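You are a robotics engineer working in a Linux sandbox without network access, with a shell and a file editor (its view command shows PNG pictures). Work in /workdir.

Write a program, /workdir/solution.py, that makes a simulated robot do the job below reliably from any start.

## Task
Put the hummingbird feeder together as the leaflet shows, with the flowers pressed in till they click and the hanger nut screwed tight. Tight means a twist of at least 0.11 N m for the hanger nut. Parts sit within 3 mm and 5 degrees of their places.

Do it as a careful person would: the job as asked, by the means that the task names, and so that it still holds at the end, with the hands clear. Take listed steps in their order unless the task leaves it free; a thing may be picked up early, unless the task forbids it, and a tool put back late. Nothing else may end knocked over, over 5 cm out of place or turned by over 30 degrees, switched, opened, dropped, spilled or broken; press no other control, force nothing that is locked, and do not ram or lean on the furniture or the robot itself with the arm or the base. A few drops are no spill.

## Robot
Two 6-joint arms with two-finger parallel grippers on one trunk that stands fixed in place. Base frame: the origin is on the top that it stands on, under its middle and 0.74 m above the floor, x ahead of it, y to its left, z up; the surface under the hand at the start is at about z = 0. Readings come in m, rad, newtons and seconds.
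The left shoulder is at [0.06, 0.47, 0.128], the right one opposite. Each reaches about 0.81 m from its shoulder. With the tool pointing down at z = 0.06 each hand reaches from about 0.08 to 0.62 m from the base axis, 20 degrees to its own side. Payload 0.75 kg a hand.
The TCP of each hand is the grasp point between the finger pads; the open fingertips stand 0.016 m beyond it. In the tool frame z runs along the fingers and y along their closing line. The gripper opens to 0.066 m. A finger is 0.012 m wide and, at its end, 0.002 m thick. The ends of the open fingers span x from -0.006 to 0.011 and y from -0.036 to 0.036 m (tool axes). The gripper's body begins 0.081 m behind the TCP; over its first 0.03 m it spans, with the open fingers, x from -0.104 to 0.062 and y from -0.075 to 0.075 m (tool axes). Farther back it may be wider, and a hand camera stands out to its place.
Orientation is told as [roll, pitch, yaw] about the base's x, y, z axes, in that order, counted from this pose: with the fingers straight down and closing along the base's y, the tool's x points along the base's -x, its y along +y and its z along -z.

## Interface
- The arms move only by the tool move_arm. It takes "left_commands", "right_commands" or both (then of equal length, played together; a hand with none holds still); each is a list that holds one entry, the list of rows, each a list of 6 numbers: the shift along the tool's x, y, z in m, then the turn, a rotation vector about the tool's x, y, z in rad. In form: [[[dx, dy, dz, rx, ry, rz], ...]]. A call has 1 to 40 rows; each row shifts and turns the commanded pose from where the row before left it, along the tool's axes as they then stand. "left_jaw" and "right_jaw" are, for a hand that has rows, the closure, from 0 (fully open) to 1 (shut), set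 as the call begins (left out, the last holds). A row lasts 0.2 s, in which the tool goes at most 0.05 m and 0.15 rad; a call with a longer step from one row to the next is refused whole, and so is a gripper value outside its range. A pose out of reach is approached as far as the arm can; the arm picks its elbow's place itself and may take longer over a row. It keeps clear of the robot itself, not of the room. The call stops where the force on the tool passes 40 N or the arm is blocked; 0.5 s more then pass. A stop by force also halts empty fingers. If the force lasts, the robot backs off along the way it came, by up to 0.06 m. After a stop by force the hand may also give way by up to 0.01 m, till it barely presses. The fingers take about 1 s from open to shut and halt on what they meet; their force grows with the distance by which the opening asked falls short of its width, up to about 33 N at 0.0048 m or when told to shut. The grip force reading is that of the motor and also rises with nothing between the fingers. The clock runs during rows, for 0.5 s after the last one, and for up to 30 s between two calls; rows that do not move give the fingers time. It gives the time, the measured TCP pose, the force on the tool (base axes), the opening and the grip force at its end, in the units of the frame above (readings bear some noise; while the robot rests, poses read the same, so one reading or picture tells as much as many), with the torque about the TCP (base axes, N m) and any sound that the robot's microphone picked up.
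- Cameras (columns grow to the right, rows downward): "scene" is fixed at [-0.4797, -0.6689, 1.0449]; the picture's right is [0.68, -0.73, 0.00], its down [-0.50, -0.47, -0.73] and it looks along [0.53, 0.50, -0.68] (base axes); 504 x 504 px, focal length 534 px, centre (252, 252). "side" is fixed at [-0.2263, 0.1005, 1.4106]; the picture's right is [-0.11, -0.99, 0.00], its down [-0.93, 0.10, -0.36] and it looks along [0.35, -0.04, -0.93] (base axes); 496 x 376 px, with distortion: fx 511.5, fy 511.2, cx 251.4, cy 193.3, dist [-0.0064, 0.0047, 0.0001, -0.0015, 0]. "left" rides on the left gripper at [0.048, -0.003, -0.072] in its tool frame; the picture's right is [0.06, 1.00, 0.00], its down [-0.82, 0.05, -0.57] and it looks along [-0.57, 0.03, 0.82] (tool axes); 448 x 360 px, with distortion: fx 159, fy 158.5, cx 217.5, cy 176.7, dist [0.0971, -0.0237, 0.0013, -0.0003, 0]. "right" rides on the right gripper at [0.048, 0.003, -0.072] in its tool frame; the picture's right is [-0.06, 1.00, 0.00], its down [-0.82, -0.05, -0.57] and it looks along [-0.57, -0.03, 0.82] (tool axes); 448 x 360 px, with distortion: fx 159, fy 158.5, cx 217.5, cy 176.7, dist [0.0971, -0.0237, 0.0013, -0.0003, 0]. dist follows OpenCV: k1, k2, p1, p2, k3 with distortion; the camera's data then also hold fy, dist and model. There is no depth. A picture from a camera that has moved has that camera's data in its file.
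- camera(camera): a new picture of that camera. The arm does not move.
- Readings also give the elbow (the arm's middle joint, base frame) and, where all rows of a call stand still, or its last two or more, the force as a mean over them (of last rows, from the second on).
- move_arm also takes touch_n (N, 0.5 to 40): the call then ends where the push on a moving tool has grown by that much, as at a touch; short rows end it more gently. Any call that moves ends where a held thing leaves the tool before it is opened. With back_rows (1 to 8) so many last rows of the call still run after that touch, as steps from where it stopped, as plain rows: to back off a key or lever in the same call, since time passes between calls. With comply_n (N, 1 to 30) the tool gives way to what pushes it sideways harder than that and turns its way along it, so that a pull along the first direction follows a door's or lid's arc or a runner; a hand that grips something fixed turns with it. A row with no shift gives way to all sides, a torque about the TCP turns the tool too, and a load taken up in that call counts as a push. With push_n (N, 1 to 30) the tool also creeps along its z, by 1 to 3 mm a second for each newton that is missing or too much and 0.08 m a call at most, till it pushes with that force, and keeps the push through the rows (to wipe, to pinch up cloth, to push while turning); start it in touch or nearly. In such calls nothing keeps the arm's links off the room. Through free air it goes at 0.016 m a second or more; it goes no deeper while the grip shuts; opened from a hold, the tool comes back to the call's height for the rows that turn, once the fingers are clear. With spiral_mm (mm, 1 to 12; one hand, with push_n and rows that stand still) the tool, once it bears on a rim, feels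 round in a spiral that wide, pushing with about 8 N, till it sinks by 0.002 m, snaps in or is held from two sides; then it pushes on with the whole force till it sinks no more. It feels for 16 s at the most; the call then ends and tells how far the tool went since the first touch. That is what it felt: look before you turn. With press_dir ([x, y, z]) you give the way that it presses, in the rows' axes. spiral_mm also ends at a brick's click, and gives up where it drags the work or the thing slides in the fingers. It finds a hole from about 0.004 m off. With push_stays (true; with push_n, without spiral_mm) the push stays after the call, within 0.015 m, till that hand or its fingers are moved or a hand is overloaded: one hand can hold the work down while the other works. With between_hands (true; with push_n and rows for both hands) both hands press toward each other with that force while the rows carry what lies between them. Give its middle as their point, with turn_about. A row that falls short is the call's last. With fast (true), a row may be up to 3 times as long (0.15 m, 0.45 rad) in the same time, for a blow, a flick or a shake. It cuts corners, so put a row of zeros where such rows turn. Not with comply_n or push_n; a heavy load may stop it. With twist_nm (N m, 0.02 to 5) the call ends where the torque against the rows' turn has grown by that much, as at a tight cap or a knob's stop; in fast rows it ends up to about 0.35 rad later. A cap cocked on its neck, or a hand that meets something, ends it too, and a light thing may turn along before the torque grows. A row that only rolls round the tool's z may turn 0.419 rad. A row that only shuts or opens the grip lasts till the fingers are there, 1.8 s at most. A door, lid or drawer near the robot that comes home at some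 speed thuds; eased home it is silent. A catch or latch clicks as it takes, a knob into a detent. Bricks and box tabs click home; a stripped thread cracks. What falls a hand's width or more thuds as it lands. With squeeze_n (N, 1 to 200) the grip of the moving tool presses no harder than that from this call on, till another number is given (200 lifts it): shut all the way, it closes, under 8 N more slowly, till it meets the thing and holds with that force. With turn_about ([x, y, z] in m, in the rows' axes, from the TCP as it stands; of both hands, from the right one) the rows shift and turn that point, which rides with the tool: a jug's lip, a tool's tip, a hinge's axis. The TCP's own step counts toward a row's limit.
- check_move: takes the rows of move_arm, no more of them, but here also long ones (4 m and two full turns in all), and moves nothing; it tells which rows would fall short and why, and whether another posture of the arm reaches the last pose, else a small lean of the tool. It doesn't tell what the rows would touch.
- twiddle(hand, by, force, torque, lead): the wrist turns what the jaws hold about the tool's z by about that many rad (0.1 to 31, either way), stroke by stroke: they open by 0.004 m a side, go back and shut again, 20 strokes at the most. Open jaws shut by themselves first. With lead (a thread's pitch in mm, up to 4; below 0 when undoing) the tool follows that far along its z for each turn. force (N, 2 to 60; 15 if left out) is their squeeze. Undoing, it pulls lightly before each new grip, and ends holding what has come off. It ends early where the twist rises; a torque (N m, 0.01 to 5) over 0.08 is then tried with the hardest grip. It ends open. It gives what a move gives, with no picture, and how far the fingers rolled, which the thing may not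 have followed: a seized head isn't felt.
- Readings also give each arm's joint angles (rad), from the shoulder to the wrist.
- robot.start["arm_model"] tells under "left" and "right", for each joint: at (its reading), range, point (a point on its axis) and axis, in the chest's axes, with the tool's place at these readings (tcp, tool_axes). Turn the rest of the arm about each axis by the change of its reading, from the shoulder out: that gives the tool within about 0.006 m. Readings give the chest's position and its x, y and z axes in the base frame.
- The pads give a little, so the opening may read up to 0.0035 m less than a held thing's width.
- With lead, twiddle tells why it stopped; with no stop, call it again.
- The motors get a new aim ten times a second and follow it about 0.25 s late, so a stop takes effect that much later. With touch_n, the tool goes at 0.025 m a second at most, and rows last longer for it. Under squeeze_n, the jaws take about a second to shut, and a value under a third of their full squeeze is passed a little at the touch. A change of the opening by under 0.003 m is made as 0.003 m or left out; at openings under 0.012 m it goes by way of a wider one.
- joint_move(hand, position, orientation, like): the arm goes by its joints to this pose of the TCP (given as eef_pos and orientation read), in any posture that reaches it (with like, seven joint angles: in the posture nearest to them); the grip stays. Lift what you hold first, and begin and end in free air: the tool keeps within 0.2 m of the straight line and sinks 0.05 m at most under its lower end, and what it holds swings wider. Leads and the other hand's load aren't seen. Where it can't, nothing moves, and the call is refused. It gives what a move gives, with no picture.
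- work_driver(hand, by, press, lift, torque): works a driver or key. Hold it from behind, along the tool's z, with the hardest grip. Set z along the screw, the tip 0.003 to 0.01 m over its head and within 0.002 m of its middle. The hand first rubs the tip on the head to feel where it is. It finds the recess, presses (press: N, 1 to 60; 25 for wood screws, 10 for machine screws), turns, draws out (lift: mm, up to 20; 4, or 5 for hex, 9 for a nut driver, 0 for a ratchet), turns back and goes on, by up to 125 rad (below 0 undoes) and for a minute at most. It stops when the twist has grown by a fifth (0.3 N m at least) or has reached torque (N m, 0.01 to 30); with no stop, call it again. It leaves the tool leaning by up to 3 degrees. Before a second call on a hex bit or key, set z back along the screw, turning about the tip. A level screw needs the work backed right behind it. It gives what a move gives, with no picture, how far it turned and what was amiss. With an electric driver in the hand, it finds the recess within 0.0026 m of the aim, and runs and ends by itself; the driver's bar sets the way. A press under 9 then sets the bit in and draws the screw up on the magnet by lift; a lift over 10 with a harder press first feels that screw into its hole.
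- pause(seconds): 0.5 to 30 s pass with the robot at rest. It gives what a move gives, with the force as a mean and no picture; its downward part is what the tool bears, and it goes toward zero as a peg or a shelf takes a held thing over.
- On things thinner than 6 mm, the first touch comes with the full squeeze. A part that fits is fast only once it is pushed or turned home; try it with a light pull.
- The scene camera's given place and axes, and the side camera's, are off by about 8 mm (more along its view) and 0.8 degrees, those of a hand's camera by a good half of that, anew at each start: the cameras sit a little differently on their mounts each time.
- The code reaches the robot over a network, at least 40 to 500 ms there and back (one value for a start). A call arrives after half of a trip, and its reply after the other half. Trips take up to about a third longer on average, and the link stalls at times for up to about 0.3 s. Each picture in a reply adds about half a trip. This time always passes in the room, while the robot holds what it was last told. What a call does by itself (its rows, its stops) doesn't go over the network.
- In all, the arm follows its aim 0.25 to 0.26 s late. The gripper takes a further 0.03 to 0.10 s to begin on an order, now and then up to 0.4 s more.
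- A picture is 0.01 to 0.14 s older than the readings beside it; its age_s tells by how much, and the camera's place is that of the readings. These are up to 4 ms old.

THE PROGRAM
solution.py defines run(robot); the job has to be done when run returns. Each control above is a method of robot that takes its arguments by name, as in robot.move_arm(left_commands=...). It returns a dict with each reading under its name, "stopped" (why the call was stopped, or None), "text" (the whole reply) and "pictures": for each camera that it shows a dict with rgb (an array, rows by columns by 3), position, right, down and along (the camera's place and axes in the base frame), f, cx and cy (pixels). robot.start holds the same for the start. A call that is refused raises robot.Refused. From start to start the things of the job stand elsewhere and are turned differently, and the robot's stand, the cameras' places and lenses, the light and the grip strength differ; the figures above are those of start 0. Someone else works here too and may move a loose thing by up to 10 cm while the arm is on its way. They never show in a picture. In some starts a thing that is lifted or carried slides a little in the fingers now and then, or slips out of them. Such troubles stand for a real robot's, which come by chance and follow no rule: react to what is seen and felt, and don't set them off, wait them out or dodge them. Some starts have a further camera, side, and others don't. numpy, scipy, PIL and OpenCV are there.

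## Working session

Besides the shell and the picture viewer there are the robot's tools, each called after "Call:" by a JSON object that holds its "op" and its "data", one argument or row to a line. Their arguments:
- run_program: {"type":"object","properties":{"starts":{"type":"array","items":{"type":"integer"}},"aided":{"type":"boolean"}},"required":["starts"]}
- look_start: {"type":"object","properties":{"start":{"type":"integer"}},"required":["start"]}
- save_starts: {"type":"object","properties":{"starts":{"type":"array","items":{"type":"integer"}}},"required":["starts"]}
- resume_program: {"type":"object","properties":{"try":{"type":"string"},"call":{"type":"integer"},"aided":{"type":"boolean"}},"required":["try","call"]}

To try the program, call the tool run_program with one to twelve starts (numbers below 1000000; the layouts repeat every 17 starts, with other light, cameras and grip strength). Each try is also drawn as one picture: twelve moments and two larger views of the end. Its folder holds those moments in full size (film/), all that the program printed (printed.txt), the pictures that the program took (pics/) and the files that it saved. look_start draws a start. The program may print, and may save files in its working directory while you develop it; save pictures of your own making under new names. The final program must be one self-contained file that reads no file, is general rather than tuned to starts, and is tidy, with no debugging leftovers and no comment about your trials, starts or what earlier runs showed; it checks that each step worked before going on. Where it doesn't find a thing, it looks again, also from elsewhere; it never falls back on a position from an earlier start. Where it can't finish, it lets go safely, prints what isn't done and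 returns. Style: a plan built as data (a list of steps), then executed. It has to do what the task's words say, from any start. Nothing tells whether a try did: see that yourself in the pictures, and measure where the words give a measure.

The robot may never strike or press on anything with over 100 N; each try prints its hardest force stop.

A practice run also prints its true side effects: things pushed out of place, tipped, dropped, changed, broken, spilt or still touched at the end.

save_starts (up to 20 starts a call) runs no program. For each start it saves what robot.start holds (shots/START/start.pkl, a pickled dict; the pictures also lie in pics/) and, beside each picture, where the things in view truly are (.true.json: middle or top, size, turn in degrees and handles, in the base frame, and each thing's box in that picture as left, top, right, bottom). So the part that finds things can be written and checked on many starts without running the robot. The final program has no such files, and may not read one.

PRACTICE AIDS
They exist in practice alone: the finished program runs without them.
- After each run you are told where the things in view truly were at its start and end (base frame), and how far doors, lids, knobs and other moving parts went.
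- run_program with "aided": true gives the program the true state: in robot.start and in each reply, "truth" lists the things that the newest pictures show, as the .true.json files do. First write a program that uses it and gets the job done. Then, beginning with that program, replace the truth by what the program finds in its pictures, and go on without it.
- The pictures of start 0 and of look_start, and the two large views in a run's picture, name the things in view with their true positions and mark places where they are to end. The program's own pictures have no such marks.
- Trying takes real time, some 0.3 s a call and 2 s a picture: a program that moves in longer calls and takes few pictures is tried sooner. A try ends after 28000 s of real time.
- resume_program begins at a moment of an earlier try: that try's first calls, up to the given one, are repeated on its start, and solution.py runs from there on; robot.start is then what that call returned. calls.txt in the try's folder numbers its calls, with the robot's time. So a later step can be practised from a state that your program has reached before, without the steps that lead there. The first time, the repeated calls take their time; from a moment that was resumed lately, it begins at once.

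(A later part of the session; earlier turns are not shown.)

Call:
{"op": "run_program", "data": {
  "starts": [79,80,81,82,83,84,85,86,87,88,89,90],
  "aided": false
}}

```text
start 79: the program ran to its end; ended at 1311 s after 931 calls; force stops 0; side effects: none; picture: runs/040_start79/film.png
truly, at the start (base frame, m): feeder basin middle [0.38, 0.022, 0.097], turned -97.0 degrees; feeder cover middle [0.17, 0.227, 0.014], turned -75.0 degrees; nectar tube middle [0.37, 0.271, 0.043], turned 50.0 degrees; tube stopper middle [0.328, 0.411, 0.009], turned 78.0 degrees; rain shade middle [0.562, -0.252, 0.021], turned 12.0 degrees; ant moat middle [0.364, -0.324, 0.011], turned -164.0 degrees; feeding flower middle [0.225, 0.063, 0.013], turned -82.0 degrees; feeding flower middle [0.349, -0.201, 0.013], turned -49.0 degrees; feeding flower middle [0.187, -0.171, 0.013], turned 50.0 degrees; feeding flower middle [0.307, -0.451, 0.013], turned -21.0 degrees; feeding flower middle [0.17, -0.269, 0.009], turned -9.0 degrees; hanger nut middle [0.067, -0.282, 0.014], turned -93.0 degrees; flower rack middle [0.253, -0.206, 0.011], turned -89.0 degrees; leaflet middle [0.624, 0.231, 0.133], turned -86.0 degrees
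truly, at the end (base frame, m): feeder basin middle [0.329, 0.09, 0.097], turned 68.0 degrees; feeder cover middle [0.328, 0.089, 0.032], turned 139.0 degrees; nectar tube middle [0.328, 0.089, 0.073], turned 10.0 degrees; tube stopper middle [0.329, 0.09, 0.117], turned 178.0 degrees; rain shade middle [0.329, 0.089, 0.139], turned 34.0 degrees; ant moat middle [0.329, 0.088, 0.171], turned -37.0 degrees; feeding flower middle [0.296, 0.052, 0.033], turned 94.0 degrees; feeding flower middle [0.332, 0.137, 0.033], turned 121.0 degrees; feeding flower middle [0.375, 0.1, 0.033], turned 49.0 degrees; feeding flower middle [0.284, 0.107, 0.033], turned -136.0 degrees; feeding flower middle [0.353, 0.048, 0.033], turned -55.0 degrees; hanger nut middle [0.329, 0.089, 0.2], turned -69.0 degrees
The feeder is put together.

start 80: the program ran to its end; ended at 1204 s after 848 calls; force stops 0; side effects: none; picture: runs/040_start80/film.png
truly, at the start (base frame, m): feeder basin middle [0.4, 0.06, 0.097], turned -104.0 degrees; feeder cover middle [0.197, 0.31, 0.014], turned -155.0 degrees; nectar tube middle [0.224, 0.071, 0.043], turned 76.0 degrees; tube stopper middle [0.363, 0.341, 0.009], turned 127.0 degrees; rain shade middle [0.415, -0.203, 0.021], turned -41.0 degrees; ant moat middle [0.313, -0.451, 0.011], turned -22.0 degrees; feeding flower middle [0.244, 0.164, 0.013], turned -105.0 degrees; feeding flower middle [0.207, -0.016, 0.013], turned 67.0 degrees; feeding flower middle [0.241, -0.43, 0.013], turned -53.0 degrees; feeding flower middle [0.467, -0.358, 0.013], turned 51.0 degrees; feeding flower middle [0.325, -0.383, 0.013], turned -2.0 degrees; hanger nut middle [0.179, -0.204, 0.014], turned 167.0 degrees; flower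 rack middle [0.26, -0.185, 0.011], turned -90.0 degrees; leaflet middle [0.637, 0.261, 0.133], turned -89.0 degrees
truly, at the end (base frame, m): feeder basin middle [0.368, 0.119, 0.097], turned -143.0 degrees; feeder cover middle [0.37, 0.12, 0.032], turned -142.0 degrees; nectar tube middle [0.371, 0.119, 0.073], turned 13.0 degrees; tube stopper middle [0.37, 0.119, 0.117], turned 81.0 degrees; rain shade middle [0.369, 0.119, 0.139], turned -54.0 degrees; ant moat middle [0.369, 0.119, 0.171], turned -166.0 degrees; feeding flower middle [0.415, 0.137, 0.033], turned -101.0 degrees; feeding flower middle [0.324, 0.133, 0.033], turned -126.0 degrees; feeding flower middle [0.368, 0.168, 0.033], turned 79.0 degrees; feeding flower middle [0.344, 0.08, 0.033], turned 32.0 degrees; feeding flower middle [0.4, 0.082, 0.033], turned 10.0 degrees; hanger nut middle [0.369, 0.12, 0.2], turned 118.0 degrees
The feeder is put together.

start 81: the program ran to its end; ended at 1365 s after 884 calls; force stops 0; side effects: none; picture: runs/040_start81/film.png
truly, at the start (base frame, m): feeder basin middle [0.336, -0.05, 0.097], turned -88.0 degrees; feeder cover middle [0.241, 0.206, 0.014], turned -178.0 degrees; nectar tube middle [0.371, 0.099, 0.043], turned -129.0 degrees; tube stopper middle [0.328, 0.406, 0.009], turned -105.0 degrees; rain shade middle [0.375, -0.288, 0.021], turned -172.0 degrees; ant moat middle [0.2, -0.508, 0.011], turned 71.0 degrees; feeding flower middle [0.204, -0.391, 0.013], turned -120.0 degrees; feeding flower middle [0.175, 0.014, 0.013], turned -40.0 degrees; feeding flower middle [0.383, -0.463, 0.013], turned -60.0 degrees; feeding flower middle [0.118, -0.357, 0.013], turned 74.0 degrees; feeding flower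 middle [0.269, -0.45, 0.013], turned -23.0 degrees; hanger nut middle [0.196, -0.088, 0.014], turned 96.0 degrees; flower rack middle [0.21, -0.235, 0.011], turned -90.0 degrees; leaflet middle [0.56, 0.065, 0.133], turned -89.0 degrees
truly, at the end (base frame, m): feeder basin middle [0.332, -0.074, 0.097], turned -107.0 degrees; feeder cover middle [0.333, -0.074, 0.032], turned -118.0 degrees; nectar tube middle [0.333, -0.073, 0.073], turned -137.0 degrees; tube stopper middle [0.333, -0.073, 0.117], turned -79.0 degrees; rain shade middle [0.333, -0.073, 0.139], turned -138.0 degrees; ant moat middle [0.333, -0.072, 0.171], turned 25.0 degrees; feeding flower middle [0.324, -0.121, 0.033], turned 153.0 degrees; feeding flower middle [0.367, -0.041, 0.033], turned 7.0 degrees; feeding flower middle [0.375, -0.096, 0.033], turned -159.0 degrees; feeding flower middle [0.312, -0.03, 0.033], turned 126.0 degrees; feeding flower middle [0.285, -0.08, 0.033], turned 103.0 degrees; hanger nut middle [0.332, -0.073, 0.2], turned 35.0 degrees; flower rack middle [0.21, -0.235, 0.011], turned -90.0 degrees
The feeder is put together.

start 82: the program ran to its end; ended at 1204 s after 903 calls; force stops 0; side effects: none; picture: runs/040_start82/film.png
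truly, at the start (base frame, m): feeder basin middle [0.355, 0.059, 0.097], turned -90.0 degrees; feeder cover middle [0.249, 0.387, 0.014], turned -109.0 degrees; nectar tube middle [0.174, 0.105, 0.043], turned -93.0 degrees; tube stopper middle [0.174, 0.219, 0.009], turned -107.0 degrees; rain shade middle [0.414, -0.165, 0.021], turned -85.0 degrees; ant moat middle [0.443, -0.336, 0.011], turned 32.0 degrees; feeding flower middle [0.164, 0.038, 0.013], turned -19.0 degrees; feeding flower middle [0.483, -0.017, 0.013], turned -157.0 degrees; feeding flower middle [0.27, -0.357, 0.013], turned -131.0 degrees; feeding flower middle [0.367, -0.279, 0.013], turned 13.0 degrees; feeding flower middle [0.181, -0.026, 0.013], turned -131.0 degrees; hanger nut middle [0.049, -0.192, 0.014], turned -43.0 degrees; flower rack middle [0.26, -0.135, 0.011], turned -90.0 degrees; leaflet middle [0.601, 0.264, 0.133], turned -102.0 degrees
truly, at the end (base frame, m): feeder basin middle [0.363, 0.082, 0.097], turned -134.0 degrees; feeder cover middle [0.364, 0.082, 0.032], turned -134.0 degrees; nectar tube middle [0.364, 0.083, 0.073], turned -158.0 degrees; tube stopper middle [0.363, 0.083, 0.117], turned -91.0 degrees; rain shade middle [0.363, 0.083, 0.139], turned -103.0 degrees; ant moat middle [0.364, 0.083, 0.171], turned 158.0 degrees; feeding flower middle [0.407, 0.105, 0.033], turned 52.0 degrees; feeding flower middle [0.343, 0.039, 0.033], turned -174.0 degrees; feeding flower middle [0.399, 0.049, 0.033], turned -128.0 degrees; feeding flower middle [0.356, 0.13, 0.033], turned -165.0 degrees; feeding flower middle [0.317, 0.089, 0.033], turned 63.0 degrees; hanger nut middle [0.363, 0.082, 0.2], turned -75.0 degrees
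The feeder is put together.

start 83: the program ran to its end; ended at 1190 s after 849 calls; force stops 0; side effects: none; picture: runs/040_start83/film.png
truly, at the start (base frame, m): feeder basin middle [0.34, 0.128, 0.097], turned -98.0 degrees; feeder cover middle [0.372, 0.388, 0.014], turned -44.0 degrees; nectar tube middle [0.224, 0.394, 0.043], turned 136.0 degrees; tube stopper middle [0.116, 0.258, 0.009], turned 10.0 degrees; rain shade middle [0.582, -0.097, 0.021], turned 82.0 degrees; ant moat middle [0.43, -0.242, 0.011], turned 21.0 degrees; feeding flower middle [0.185, 0.149, 0.013], turned -66.0 degrees; feeding flower middle [0.167, -0.121, 0.013], turned -60.0 degrees; feeding flower middle [0.508, 0.023, 0.013], turned 10.0 degrees; feeding flower middle [0.314, -0.203, 0.013], turned -151.0 degrees; feeding flower middle [0.338, -0.143, 0.013], turned -158.0 degrees; hanger nut middle [0.101, -0.157, 0.014], turned 104.0 degrees; flower rack middle [0.26, -0.085, 0.011], turned -90.0 degrees; leaflet middle [0.613, 0.328, 0.133], turned -89.0 degrees
truly, at the end (base frame, m): feeder basin middle [0.337, 0.124, 0.097], turned 19.0 degrees; feeder cover middle [0.336, 0.123, 0.032], turned 10.0 degrees; nectar tube middle [0.335, 0.122, 0.073], turned -168.0 degrees; tube stopper middle [0.336, 0.123, 0.117], turned 102.0 degrees; rain shade middle [0.336, 0.122, 0.139], turned 110.0 degrees; ant moat middle [0.336, 0.123, 0.171], turned -11.0 degrees; feeding flower middle [0.288, 0.129, 0.033], turned 63.0 degrees; feeding flower middle [0.327, 0.17, 0.033], turned -31.0 degrees; feeding flower middle [0.37, 0.09, 0.033], turned -150.0 degrees; feeding flower middle [0.315, 0.08, 0.033], turned 125.0 degrees; feeding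 flower middle [0.378, 0.146, 0.033], turned -172.0 degrees; hanger nut middle [0.336, 0.123, 0.2], turned 114.0 degrees
The feeder is put together.

start 84: the program ran to its end; ended at 1337 s after 939 calls; force stops 0; side effects: none; picture: runs/040_start84/film.png
truly, at the start (base frame, m): feeder basin middle [0.41, 0.121, 0.097], turned -94.0 degrees; feeder cover middle [0.241, 0.33, 0.014], turned 26.0 degrees; nectar tube middle [0.417, 0.279, 0.043], turned -121.0 degrees; tube stopper middle [0.442, 0.459, 0.009], turned -69.0 degrees; rain shade middle [0.5, -0.111, 0.021], turned 97.0 degrees; ant moat middle [0.14, -0.344, 0.011], turned -89.0 degrees; feeding flower middle [0.165, 0.159, 0.013], turned 173.0 degrees; feeding flower middle [0.265, 0.148, 0.013], turned -67.0 degrees; feeding flower middle [0.459, -0.265, 0.013], turned -125.0 degrees; feeding flower middle [0.277, -0.33, 0.013], turned 52.0 degrees; feeding flower middle [0.189, -0.061, 0.013], turned -173.0 degrees; hanger nut middle [0.39, -0.301, 0.014], turned -33.0 degrees; flower rack middle [0.26, -0.085, 0.011], turned -90.0 degrees; leaflet middle [0.629, 0.301, 0.133], turned -91.0 degrees
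truly, at the end (base frame, m): feeder basin middle [0.408, 0.151, 0.097], turned -173.0 degrees; feeder cover middle [0.41, 0.152, 0.032], turned 113.0 degrees; nectar tube middle [0.41, 0.152, 0.073], turned -154.0 degrees; tube stopper middle [0.409, 0.152, 0.117], turned -157.0 degrees; rain shade middle [0.409, 0.152, 0.139], turned 123.0 degrees; ant moat middle [0.409, 0.152, 0.171], turned -75.0 degrees; feeding flower middle [0.457, 0.141, 0.033], turned -119.0 degrees; feeding flower middle [0.378, 0.188, 0.033], turned -166.0 degrees; feeding flower middle [0.366, 0.133, 0.033], turned -177.0 degrees; feeding flower middle [0.414, 0.104, 0.033], turned 35.0 degrees; feeding flower middle [0.434, 0.193, 0.033], turned -131.0 degrees; hanger nut middle [0.408, 0.152, 0.2], turned 115.0 degrees
The feeder is put together.

start 85: the program ran to its end; ended at 1593 s after 1041 calls; force stops 0; side effects: none; picture: runs/040_start85/film.png
truly, at the start (base frame, m): feeder basin middle [0.361, 0.019, 0.097], turned -89.0 degrees; feeder cover middle [0.384, 0.259, 0.014], turned -126.0 degrees; nectar tube middle [0.229, 0.282, 0.043], turned -33.0 degrees; tube stopper middle [0.214, 0.419, 0.009], turned 100.0 degrees; rain shade middle [0.513, -0.276, 0.021], turned 132.0 degrees; ant moat middle [0.167, -0.239, 0.011], turned 109.0 degrees; feeding flower middle [0.18, -0.147, 0.013], turned 135.0 degrees; feeding flower middle [0.17, -0.326, 0.013], turned -78.0 degrees; feeding flower middle [0.365, -0.368, 0.013], turned -115.0 degrees; feeding flower middle [0.504, -0.061, 0.013], turned -59.0 degrees; feeding flower middle [0.322, -0.294, 0.013], turned -163.0 degrees; hanger nut middle [0.278, -0.418, 0.014], turned -64.0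 degrees; flower rack middle [0.26, -0.185, 0.011], turned -90.0 degrees; leaflet middle [0.628, 0.24, 0.133], turned -93.0 degrees
truly, at the end (base frame, m): feeder basin middle [0.355, 0.093, 0.097], turned -22.0 degrees; feeder cover middle [0.354, 0.093, 0.032], turned -97.0 degrees; nectar tube middle [0.354, 0.094, 0.073], turned 33.0 degrees; tube stopper middle [0.354, 0.094, 0.117], turned -154.0 degrees; rain shade middle [0.354, 0.094, 0.139], turned 147.0 degrees; ant moat middle [0.354, 0.094, 0.171], turned 135.0 degrees; feeding flower middle [0.363, 0.046, 0.033], turned 54.0 degrees; feeding flower middle [0.319, 0.126, 0.033], turned 16.0 degrees; feeding flower middle [0.312, 0.07, 0.033], turned -175.0 degrees; feeding flower middle [0.402, 0.087, 0.033], turned 30.0 degrees; feeding flower middle [0.375, 0.137, 0.033], turned 3.0 degrees; hanger nut middle [0.354, 0.094, 0.2], turned -69.0 degrees
Setback: the flower doesn't go in
The feeder is put together.

start 86: the program ran to its end; ended at 1276 s after 924 calls; force stops 0; side effects: none; picture: runs/040_start86/film.png
truly, at the start (base frame, m): feeder basin middle [0.355, -0.141, 0.097], turned -90.0 degrees; feeder cover middle [0.373, 0.092, 0.014], turned -126.0 degrees; nectar tube middle [0.183, 0.058, 0.043], turned -111.0 degrees; tube stopper middle [0.205, 0.238, 0.009], turned -110.0 degrees; rain shade middle [0.524, -0.349, 0.021], turned -91.0 degrees; ant moat middle [0.361, -0.496, 0.011], turned 85.0 degrees; feeding flower middle [0.172, -0.094, 0.013], turned 96.0 degrees; feeding flower middle [0.42, -0.521, 0.013], turned 0.0 degrees; feeding flower middle [0.465, -0.476, 0.013], turned 167.0 degrees; feeding flower middle [0.478, -0.231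, 0.013], turned 109.0 degrees; feeding flower middle [0.345, -0.298, 0.013], turned -17.0 degrees; hanger nut middle [0.076, -0.239, 0.014], turned -168.0 degrees; flower rack middle [0.248, -0.341, 0.011], turned -89.0 degrees; leaflet middle [0.657, 0.032, 0.133], turned -91.0 degrees
truly, at the end (base frame, m): feeder basin middle [0.357, -0.138, 0.097], turned -95.0 degrees; feeder cover middle [0.358, -0.137, 0.032], turned -169.0 degrees; nectar tube middle [0.357, -0.137, 0.073], turned -129.0 degrees; tube stopper middle [0.356, -0.137, 0.117], turned -29.0 degrees; rain shade middle [0.356, -0.137, 0.139], turned -95.0 degrees; ant moat middle [0.356, -0.136, 0.171], turned 133.0 degrees; feeding flower middle [0.367, -0.184, 0.033], turned 76.0 degrees; feeding flower middle [0.316, -0.16, 0.033], turned 148.0 degrees; feeding flower middle [0.405, -0.143, 0.033], turned -90.0 degrees; feeding flower middle [0.323, -0.104, 0.033], turned 76.0 degrees; feeding flower middle [0.378, -0.094, 0.033], turned 18.0 degrees; hanger nut middle [0.357, -0.137, 0.2], turned -157.0 degrees; flower rack middle [0.248, -0.341, 0.011], turned -89.0 degrees
solution.py:1070: RuntimeWarning: divide by zero encountered in divide
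  share = area / cv2.contourArea(cv2.convexHull(np.float32(lens.project(hull))))
The feeder is put together.

start 87: the program ran to its end; ended at 1310 s after 908 calls; force stops 0; side effects: none; picture: runs/040_start87/film.png
truly, at the start (base frame, m): feeder basin middle [0.287, 0.017, 0.097], turned -161.0 degrees; feeder cover middle [0.218, 0.345, 0.014], turned 105.0 degrees; nectar tube middle [0.16, 0.188, 0.043], turned -91.0 degrees; tube stopper middle [0.401, 0.266, 0.009], turned 75.0 degrees; rain shade middle [0.374, -0.202, 0.021], turned -177.0 degrees; ant moat middle [0.038, -0.301, 0.011], turned 105.0 degrees; feeding flower middle [0.302, -0.409, 0.013], turned -107.0 degrees; feeding flower middle [0.321, -0.49, 0.013], turned -35.0 degrees; feeding flower middle [0.122, -0.247, 0.013], turned -5.0 degrees; feeding flower middle [0.11, -0.328, 0.013], turned 92.0 degrees; feeding flower middle [0.251, -0.498, 0.013], turned 71.0 degrees; hanger nut middle [0.238, -0.442, 0.014], turned -28.0 degrees; leaflet middle [0.595, 0.149, 0.133], turned -87.0 degrees; flower rack middle [0.21, -0.235, 0.011], turned -90.0 degrees
truly, at the end (base frame, m): feeder basin middle [0.286, 0.046, 0.097], turned 1.0 degrees; feeder cover middle [0.285, 0.045, 0.032], turned -77.0 degrees; nectar tube middle [0.285, 0.045, 0.073], turned -67.0 degrees; tube stopper middle [0.285, 0.045, 0.117], turned 63.0 degrees; rain shade middle [0.285, 0.045, 0.139], turned 177.0 degrees; ant moat middle [0.285, 0.045, 0.171], turned -28.0 degrees; feeding flower middle [0.31, 0.004, 0.033], turned 108.0 degrees; feeding flower middle [0.254, 0.009, 0.033], turned 178.0 degrees; feeding flower middle [0.289, 0.093, 0.033], turned 101.0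 degrees; feeding flower middle [0.332, 0.056, 0.033], turned 60.0 degrees; feeding flower middle [0.241, 0.064, 0.033], turned -167.0 degrees; hanger nut middle [0.285, 0.046, 0.2], turned -85.0 degrees; flower rack middle [0.21, -0.235, 0.011], turned -90.0 degrees
The feeder is put together.

start 88: the program ran to its end; ended at 1345 s after 889 calls; force stops 0; side effects: none; picture: runs/040_start88/film.png
truly, at the start (base frame, m): feeder basin middle [0.394, -0.064, 0.097], turned -75.0 degrees; feeder cover middle [0.167, 0.26, 0.014], turned -112.0 degrees; nectar tube middle [0.344, 0.299, 0.043], turned -81.0 degrees; tube stopper middle [0.355, 0.139, 0.009], turned 0.0 degrees; rain shade middle [0.53, -0.296, 0.021], turned -103.0 degrees; ant moat middle [0.063, -0.231, 0.011], turned 80.0 degrees; feeding flower middle [0.31, -0.394, 0.013], turned 168.0 degrees; feeding flower middle [0.321, -0.524, 0.013], turned -73.0 degrees; feeding flower middle [0.47, -0.444, 0.013], turned -168.0 degrees; feeding flower middle [0.205, -0.186, 0.013], turned 91.0 degrees; feeding flower middle [0.342, -0.327, 0.013], turned -167.0 degrees; hanger nut middle [0.412, -0.507, 0.014], turned -11.0 degrees; flower rack middle [0.26, -0.285, 0.011], turned -90.0 degrees; leaflet middle [0.651, 0.091, 0.133], turned -87.0 degrees
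truly, at the end (base frame, m): feeder basin middle [0.403, -0.143, 0.097], turned 61.0 degrees; feeder cover middle [0.402, -0.145, 0.032], turned 135.0 degrees; nectar tube middle [0.401, -0.145, 0.073], turned -89.0 degrees; tube stopper middle [0.402, -0.145, 0.117], turned 46.0 degrees; rain shade middle [0.402, -0.144, 0.139], turned -37.0 degrees; ant moat middle [0.402, -0.144, 0.171], turned 19.0 degrees; feeding flower middle [0.45, -0.137, 0.033], turned -146.0 degrees; feeding flower middle [0.359, -0.124, 0.033], turned 20.0 degrees; feeding flower middle [0.369, -0.18, 0.033], turned -16.0 degrees; feeding flower middle [0.424, -0.188, 0.033], turned 32.0 degrees; feeding flower middle [0.409, -0.098, 0.033], turned -171.0 degrees; hanger nut middle [0.403, -0.144, 0.2], turned -151.0 degrees; flower rack middle [0.26, -0.285, 0.011], turned -90.0 degrees
The feeder is put together.

start 89: the program ran to its end; ended at 833 s after 576 calls; force stops 0; side effects: none; picture: runs/040_start89/film.png
truly, at the start (base frame, m): feeder basin middle [0.267, 0.026, 0.097], turned -89.0 degrees; feeder cover middle [0.205, 0.286, 0.014], turned 9.0 degrees; nectar tube middle [0.226, 0.453, 0.043], turned 165.0 degrees; tube stopper middle [0.344, 0.294, 0.009], turned -90.0 degrees; rain shade middle [0.558, -0.24, 0.021], turned -175.0 degrees; ant moat middle [0.435, -0.453, 0.011], turned 94.0 degrees; feeding flower middle [0.111, -0.286, 0.013], turned -57.0 degrees; feeding flower middle [0.136, -0.054, 0.013], turned 146.0 degrees; feeding flower middle [0.257, -0.14, 0.013], turned 54.0 degrees; feeding flower middle [0.196, -0.452, 0.013], turned -114.0 degrees; feeding flower middle [0.397, -0.14, 0.013], turned -94.0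 degrees; hanger nut middle [0.303, -0.381, 0.014], turned -46.0 degrees; leaflet middle [0.539, 0.147, 0.133], turned -88.0 degrees; flower rack middle [0.287, -0.223, 0.011], turned -99.0 degrees
truly, at the end (base frame, m): feeder basin middle [0.29, 0.119, 0.097], turned 86.0 degrees; feeder cover middle [0.29, 0.117, 0.033], turned 14.0 degrees; nectar tube middle [0.291, 0.117, 0.074], turned -176.0 degrees; tube stopper middle [0.29, 0.117, 0.118], turned -76.0 degrees; rain shade middle [0.29, 0.118, 0.14], turned -148.0 degrees; ant moat middle [0.289, 0.118, 0.171], turned 161.0 degrees; feeding flower middle [0.327, 0.086, 0.033], turned -115.0 degrees; feeding flower middle [0.272, 0.072, 0.033], turned -30.0 degrees; feeding flower middle [0.331, 0.142, 0.033], turned -89.0 degrees; feeding flower middle [0.242, 0.121, 0.033], turned 90.0 degrees; feeding flower middle [0.279, 0.164, 0.033], turned -123.0 degrees; hanger nut middle [0.303, -0.381, 0.014], turned -46.0 degrees; flower rack middle [0.287, -0.223, 0.011], turned -99.0 degrees
Setback: the cover slipped out of the fingers
Setback: the nut can't be got at
Setback: the nut can't be got at
Setback: the nut can't be got at
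Setback: the nut can't be got at
Setback: the nut can't be got at
Setback: the nut can't be got at
Not done: screw the hanger nut tight

start 90: the program ran to its end; ended at 1341 s after 931 calls; force stops 0; side effects: none; picture: runs/040_start90/film.png
truly, at the start (base frame, m): feeder basin middle [0.333, 0.029, 0.097], turned -98.0 degrees; feeder cover middle [0.197, 0.243, 0.014], turned 79.0 degrees; nectar tube middle [0.203, 0.453, 0.043], turned -178.0 degrees; tube stopper middle [0.345, 0.458, 0.009], turned -86.0 degrees; rain shade middle [0.496, -0.204, 0.021], turned 88.0 degrees; ant moat middle [0.343, -0.364, 0.011], turned -7.0 degrees; feeding flower middle [0.171, -0.364, 0.013], turned 55.0 degrees; feeding flower middle [0.183, -0.001, 0.013], turned 47.0 degrees; feeding flower middle [0.203, -0.225, 0.013], turned 35.0 degrees; feeding flower middle [0.193, -0.126, 0.013], turned 19.0 degrees; feeding flower middle [0.312, -0.218, 0.013], turned 41.0 degrees; hanger nut middle [0.247, -0.4, 0.014], turned 144.0 degrees; flower rack middle [0.26, -0.185, 0.011], turned -90.0 degrees; leaflet middle [0.619, 0.239, 0.133], turned -83.0 degrees
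truly, at the end (base frame, m): feeder basin middle [0.338, 0.073, 0.097], turned 70.0 degrees; feeder cover middle [0.339, 0.071, 0.032], turned -74.0 degrees; tube stopper middle [0.338, 0.073, 0.117], turned 14.0 degrees; rain shade middle [0.338, 0.073, 0.139], turned 104.0 degrees; ant moat middle [0.338, 0.072, 0.171], turned -141.0 degrees; feeding flower middle [0.294, 0.088, 0.033], turned -154.0 degrees; feeding flower middle [0.309, 0.034, 0.033], turned -41.0 degrees; feeding flower middle [0.34, 0.119, 0.033], turned 122.0 degrees; feeding flower middle [0.385, 0.085, 0.033], turned -45.0 degrees; feeding flower middle [0.366, 0.032, 0.033], turned -18.0 degrees; hanger nut middle [0.338, 0.072, 0.2], turned -72.0 degrees
The feeder is put together.
```

View /workdir/runs/040_start89/film.png

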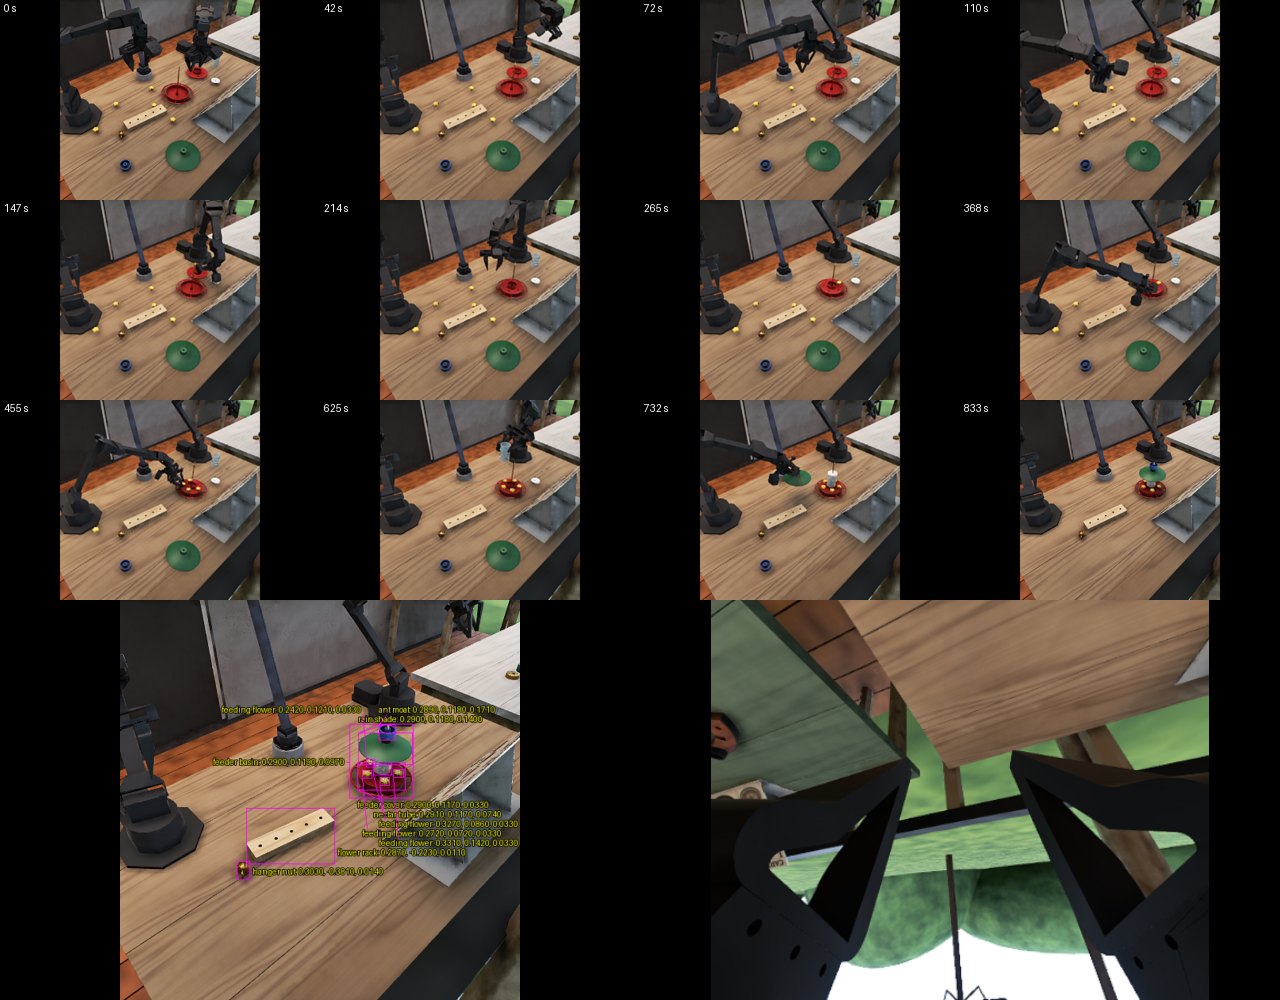

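```bash
cd /workdir/dev; cat src/80_grasps.py; tail -40 ../runs/040_start89/calls.txt | cut -c1-150; ls ../runs/040_start89/pics | tail -24
```

```text
# ---------------------------------------------------------------- choosing grasps

SPINS, LEANS = np.arange(30) * 12 * DEG, np.arange(-30, 30) * 6 * DEG
SKEWS = np.array([0, 12, -12, 24, -24, 40, -40, 65, -65, 90]) * DEG
STAND_OFF, LIFT = 0.045, 0.045
ROD_TOP, THREAD = SHAPES['basin'].height, 0.018
NUT_HOME, PITCH = 0.182, 0.001
EASY = 2.45


@dataclass
class Fit:
    """How a part is gripped and fitted, in m along its axis: the height of the grip, of its seat and of its bore's
    mouth, and how deep it plugs into the part below. In degrees: the hand's leans from that axis, and the tilt at
    which the part is set down halfway when it has to be turned over."""
    grip: float
    width: float
    seat: float = 0.0
    mouth: float = 0.0
    plug: float = 0.0
    leans: tuple = (-56, 48)
    halfway: float = 90


FITS = {
    'basin': Fit(0.187, 0.005),
    'cover': Fit(0.023, 0.056, seat=0.0199, mouth=0.0073, plug=0.0073, leans=(-50, 50)),
    'flower': Fit(0.0222, 0.0255, seat=0.0009, plug=0.012, leans=(-120, 120), halfway=84),
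    'tube': Fit(0.062, 0.05, seat=0.0315, plug=0.015),
    'stopper': Fit(0.012, 0.054, seat=0.1092, plug=0.0075, halfway=78),
    'shade': Fit(0.033, 0.0273, seat=0.119, mouth=0.007, leans=(-50, 50)),
    'moat': Fit(0.012, 0.0435, seat=0.16),
    'nut': Fit(0.01, 0.0277, seat=0.1878, plug=0.007, leans=(-1, 1)),
}


def tilt_of(T):
    return angle_between(axis_of(T), UP)


def squared(thing):
    """A loose part's pose, as upright or upside down as it is meant, or else with its y level."""
    T, tilt = thing.world(), tilt_of(thing.world())
    if np.sin(tilt) > 0.4:
        return pose(pos(T), turn(2, azimuth(axis_of(T))) @ turn(1, tilt))
    return pose(pos(T), swing(axis_of(T), UP * np.sign(np.cos(tilt))) @ rot(T))


def gripping(kind, frames, covered=0.0):
    """The tool's poses, by frame of the part and by lean from its axis; the fingertips stay off what it lies on,
    and above the height up to which it is covered."""
    R = rot(frames)[:, None] @ tool_axes(0, LEANS)
    tools = pose(apply(frames, UP * FITS[kind].grip)[:, None] - R @ (PAD * [kind != 'nut', 1, 1]), R)
    lowest = apply(tools, FINGER_ENDS)[..., 2].min(-1)
    floor = apply(frames, SHAPES[kind].hull)[..., 2].min(-1) + covered
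    floor += np.where(floor > 0.01, 0.0028, 0.0015)
    return shifted(tools, UP * np.maximum(floor[:, None] - lowest, 0)[..., None])


def spun(T):
    return T @ pose(R=turn(2, SPINS))


def backed(T, by=STAND_OFF):
    return T @ pose(-UP * by)


def opening_for(kind, play=0.012):
    return min(FITS[kind].width + play, FULL_OPENING)


def widest_opening(space, kind, T):
    """How far the fingers can open for a part on their way to a pose."""
    path = np.array([backed(T, by) for by in (0, 0.015, 0.03)])
    openings = [opening_for(kind, play) for play in (0.022, 0.017)]
    return next((wide for wide in openings if space.room(path, finger_balls(wide), table=False).min() > 0.004), opening_for(kind))


def rate(space, tools, heights, opening, usable=True, margin=1.0):
    """How good tool poses are to come down to from these heights and to back out of: up to 3, or -inf if they won't do.
    A camera under the fingers sees the work edge on, which counts against a pose."""
    pitch = np.arctan2(tools[..., 2, 0], -tools[..., 2, 2])
    usable = usable & (np.abs(tools[..., 2, 1]) < 0.35 - 0.2 * margin) & (np.abs(pitch) < (68 - 11 * margin) * DEG)
    merit = np.full(usable.shape, -np.inf)
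    T = tools[usable]
    path = np.stack([backed(T), T] + [shifted(T, UP * height) for height in heights], 1)
    q = space.rig.joints_for(path)
    reached = in_range(q, 0.04 * margin - 0.01).all(1) & (np.abs(np.diff(q, axis=1)) < 1.2).all((1, 2))
    usable[usable], q, path = reached, q[reached], path[reached]
    if len(q):
        body, fingers = space.arm_room(q).min(1), space.room(path, finger_balls(opening), table=False).min(1)
        ease = ramp(np.minimum(q - JOINT_LOW, JOINT_HIGH - q).min(1), 0, [0.3, 0.3, 0.4, 0.2, 0.5, 0.2]).prod(-1)
        merit[usable] = np.where((body > 0.006 * margin) & (fingers > 0.004 * margin),
                                 ramp(body, 0, 0.02) ** 0.5 + ramp(fingers, 0, 0.014) ** 0.5 + ease ** 0.5, -np.inf)
    return merit - 0.6 * ramp(-pitch, 0, 50 * DEG)


@dataclass
class Seat:
    """Poses in which a part may be let go, how far above them it starts to come down, and what counts against each."""
    frames: np.ndarray
    rise: float
    final: bool = True
    costs: np.ndarray = 0.0

    def rate(self, space, kind, tools, usable=True, margin=1.0):
        heights = np.linspace(0, self.rise, 2 + int(self.rise / 0.035))[1:]
        return rate(space, tools, heights, opening_for(kind), usable, margin)

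    def merits(self, world, rig, thing):
        """The merits of putting a part here, by the spin and the lean of its grasp; the cover keeps its turn to the basin."""
        low, high = np.array(FITS[thing.kind].leans) * DEG
        merit = self.rate(Space(world, rig, [thing], parked=True), thing.kind, gripping(thing.kind, self.frames),
                          (LEANS > low) & (LEANS < high) | (not self.final))
        period = len(SPINS) // 5 if thing.kind == 'cover' and self.final else 1
        return np.tile(merit.reshape(-1, period, len(LEANS)).max(0), (len(SPINS) // period, 1))


@dataclass
class Shift:
    """A move of the whole feeder, hung from its rod: a shift over the table and a turn."""
    by: np.ndarray
    spin: float
    rise = 0.02

    def motions(self, centre, shares):
        return pose(centre + shares * self.by, turn(2, shares[:, 0] * self.spin)) @ pose(-centre)

    def merits(self, world, rig, basin):
        motions = self.motions(basin.place(), np.linspace(0, 1, 7)[:, None])
        tools = motions[:, None, None] @ gripping('basin', spun(squared(basin)), basin.covered(world))
        smooth = (np.abs(np.diff(rig.joints_for(tools), axis=0)) < 0.9).all((0, -1))
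        space = Space(world, rig, basin.with_riders(world), parked=True)
        room = space.room(motions @ basin.world(), filling(basin.shape), table=False)
        free = room.min() > min(room[0] - 0.002, 0.015)
        return rate(space, tools, [self.rise], opening_for('basin'), smooth & free).min(0)


def pick_merits(world, rig, thing, frame):
    """The tool's poses for taking a part that lies in this frame, by spin and lean, and their merits."""
    tools = gripping(thing.kind, spun(frame), thing.covered(world))
    return tools, rate(Space(world, rig, [thing], parked=True), tools, [LIFT], opening_for(thing.kind))


def best_pick(world, thing, seat):
    """The merit, the hand and the tool's pose that take a part to a seat in one go, if any; near at hand is better.
    With no seat the part is only to be got out of a tight spot, askew if need be."""
    best, middle = (-np.inf, None, None), thing.place()
    for (hand, rig), skew in product(world.rigs.items(), [0] if seat else SKEWS):
        tools, picks = pick_merits(world, rig, thing, pose(middle, turn(2, skew)) @ pose(-middle) @ squared(thing))
        if np.isfinite(picks).any():
            merit = picks + (seat.merits(world, rig, thing) if seat else -abs(skew)) - rig.effort(rig.joints_for(backed(tools)))
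            if merit.max() > best[0]:
                best = merit.max(), hand, tools[np.unravel_index(merit.argmax(), merit.shape)]
    return best


def free_spots(world, thing, count=10):
    """Roomy places on the table, well apart from each other."""
    P = level_grid([0.1, -0.42], [0.52, 0.43], 0.02, 0.012).reshape(-1, 3)
    space = Space(world, world.rigs['left'], [thing], parked=True)
    room = np.minimum.reduce([space.gap(P + thing.shape.radius * side, table=False) for side in COMPASS])
    spots = []
    for k in np.argsort(-np.minimum(room, 0.05) + 0.05 * np.linalg.norm(P - [0.25, 0, 0], axis=1)):
        if room[k] > 0.018 and all(np.linalg.norm(P[k] - spot) > 0.07 for spot in spots):
            spots.append(P[k])
    return spots[:count]


def best_stopover(world, thing, seat):
    """The first of the fewest seats on the table by way of which a part gets upright and into the right hand, if any."""
    shape, rigs, ways = thing.shape, world.rigs.values(), [np.eye(3)]
    if not any(np.isfinite(pick_merits(world, rig, thing, squared(thing))[1]).any() for rig in rigs):
        return None
    if tilt_of(thing.world()) > 25 * DEG:
        ways += list(turn(2, SPINS[::5]) @ turn(1, FITS[thing.kind].halfway * DEG))
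    stops = [(Seat(spun(shape.resting(spot, R)), LIFT, final=False), shape.resting(spot, shape.settled(R)))
             for spot in free_spots(world, thing) for R in ways]
    picks = np.array([[pick_merits(world, rig, thing, frame)[1].max(0) for rig in rigs] for frame in [squared(thing)] + [s[1] for s in stops]])
    puts = np.array([[end.merits(world, rig, thing).max(0) for rig in rigs] for end in [seat] + [s[0] for s in stops]])
    hop = (picks[:, None] + puts).max((2, 3)) - 8
    onward = hop[1:, 0]
    for _ in range(2):
        onward = np.maximum(onward, (hop[1:, 1:] + onward).max(1, initial=-np.inf))
    total = hop[0, 1:] + onward
    return stops[total.argmax()][0] if np.isfinite(total).any() else None


def seat_of(world, kind):
    """Where a part goes on the feeder."""
    if kind == 'flower':
        cover = world['cover'].world()
        holes = [cover @ pose(np.r_[hole * MM, FITS[kind].seat]) for hole in fivefold(48)]
        taken = [pos(flower.world()) for flower in world.all_of(kind) if flower.holder is world['cover']]
        return Seat(np.concatenate([spun(T) for T in holes if all(np.linalg.norm(pos(T) - p) > 0.02 for p in taken)]), 0.027)
    height = FITS[kind].seat
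    return Seat(spun(world['basin'].world() @ pose(UP * height, turn(2, -FIFTH / 4))), ROD_TOP + 0.012 - height)


def seat_under(world, thing):
    """The pose that a held part will have in the seat that it hangs over."""
    frames, T = seat_of(world, thing.kind).frames, thing.world()
    return frames[np.argmin(np.linalg.norm((pos(frames) - pos(T))[:, :2], axis=1) - 0.01 * frames[:, :3, 0] @ T[:3, 0])]


def rims(kind):
    """The heights over its seat at which a part can catch on its way down: the rod's tip and shoulder, and the last rim."""
    fit = FITS[kind]
    rod = [ROD_TOP - fit.mouth - fit.seat - less for less in (0, THREAD)] if kind not in ('flower', 'tube', 'nut') else []
    return rod + [fit.plug] * (fit.plug > 0)


def seated(thing):
    """Whether a part is down in its seat, by what was felt and seen of it."""
    seat = NUT_HOME if thing.kind == 'nut' else FITS[thing.kind].seat
    return isinstance(thing.holder, Thing) and abs(pos(thing.local)[2] - seat) < 0.0035 and tilt_of(thing.local) < 6 * DEG


def on_rod(world, thing):
    return np.linalg.norm((pos(thing.world()) - pos(world['basin'].world()))[:2]) < 0.012 and thing.kind not in ('basin', 'flower')


def landings(world, thing):
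    """The holders and the poses on them in which a part that has slipped may have stayed on the feeder."""
    holder = world['cover' if thing.kind == 'flower' else 'basin']
    if thing is holder or np.linalg.norm((thing.place() - holder.place())[:2]) > 0.1:
        return []
    seats = inv(holder.world()) @ seat_of(world, thing.kind).frames[::len(SPINS)]
    return [(holder, shifted(seat, UP * height)) for seat in seats for height in [0] + rims(thing.kind)[-2:]]


def spare_seat(world, thing):
    """Places on the table for a part that is held: upright, or as it hangs in a hand that points more or less down."""
    shape, spots = thing.shape, free_spots(world, thing, 7)
    ways = [np.eye(3), *tool_axes(0, np.arange(-48, 49, 12) * DEG) @ rot(thing.local)]
    frames = np.array([shape.resting(spot, turn(2, spin) @ R) for R in ways for spot in spots for spin in SPINS[::2]]).reshape(-1, 4, 4)
    tips = apply(frames @ inv(thing.local), FINGER_ENDS)[..., 2].min(-1)
    costs = [4 * angle_between(R[:, 2], shape.settled(R)[:, 2]) + (R[2, 2] < 0.9) for R in ways]
    return Seat(shifted(frames, UP * np.maximum(0.0015 - tips, 0)[:, None]), LIFT, False, np.repeat(costs, len(frames) // len(ways)))


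def view_joints(space, point, far):
    """Free joint angles from which a hand's camera sees a point, at about a distance, over its fingers."""
    rig = space.rig
    R = np.concatenate([tool_axes(SPINS[::2], pitch * DEG) for pitch in (-20, 5, 30)])
    q = rig.joints_for(pose(point - R @ apply(rig.eye(), unit(np.array([0, -0.35, 1])) * far), R))
    q = q[in_range(q, 0.08)]
    return q[space.clearance(q, finger_balls(FULL_OPENING)) > 0.025]


def best_shift(world, thing, enough):
    """A move of the feeder that makes a part and its seat easy to reach, unless their merit is enough as it stands."""
    basin, at, rigs = world['basin'], world['basin'].local, world.rigs.values()

    def ease(shift):
        basin.local = shift.motions(pos(at), np.ones((1, 1)))[0] @ at
        picks = np.array([pick_merits(world, rig, thing, squared(thing))[1].max() for rig in rigs])
        puts = np.array([seat_of(world, thing.kind).merits(world, rig, thing).max() for rig in rigs])
        basin.local = at
        return (puts - np.clip(2.5 - picks, 0, 0.7) * (thing.kind != 'nut')).max() if np.isfinite(picks).any() else -np.inf

    now = ease(Shift(np.zeros(3), 0))
    if now > enough or thing.floor() > 0.018:
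        return None
    shifts = [Shift(np.zeros(3), spin * DEG) for spin in (72, -72, 105, -105, 40, -40) if thing.kind == 'flower']
    shifts += [Shift(far * heading(way), 0) for far in (0.025, 0.045, 0.07, 0.1, 0.14) for way in np.arange(2, 11) * 30 * DEG]
    best = max(now + 0.2, 0), None
    for shift in shifts:
        merit = ease(shift)
        if merit > best[0] and best_pick(world, basin, shift)[0] > 3.3:
            best = merit, shift
            if merit > EASY + 0.1 * (thing.kind == 'nut'):
                break
    return best[1]
537 775.1 s move_arm
538 776.7 s move_arm
539 778.9 s move_arm
540 780.9 s move_arm
541 781.6 s move_arm
542 781.7 s camera
543 786.8 s move_arm
544 788.7 s move_arm
545 789.4 s move_arm
546 789.5 s camera
547 791.2 s move_arm
548 793.0 s move_arm
549 793.7 s move_arm
550 793.8 s camera
551 795.3 s move_arm
552 796.1 s move_arm
553 797.1 s move_arm
554 797.8 s move_arm
555 798.6 s move_arm
556 799.4 s move_arm
557 800.1 s move_arm
558 800.9 s move_arm
559 801.7 s move_arm
560 802.4 s move_arm
561 803.2 s move_arm
562 804.0 s move_arm
563 804.7 s move_arm
564 805.6 s move_arm
565 806.4 s move_arm
566 807.1 s move_arm
567 807.9 s move_arm
568 808.9 s move_arm
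569 809.6 s move_arm
570 810.4 s move_arm
571 811.5 s move_arm
572 813.3 s move_arm
573 814.1 s move_arm
574 814.1 s camera
575 825.7 s move_arm
576 833.2 s move_arm
507_left.json
507_left.png
537_left.json
537_left.png
541_right.json
541_right.png
549_right.json
549_right.png
554_right.json
554_right.png
558_right.json
558_right.png
581_right.json
581_right.png
586_right.json
586_right.png
592_right.json
592_right.png
596_right.json
596_right.png
600_right.json
600_right.png
625_right.json
625_right.png
```

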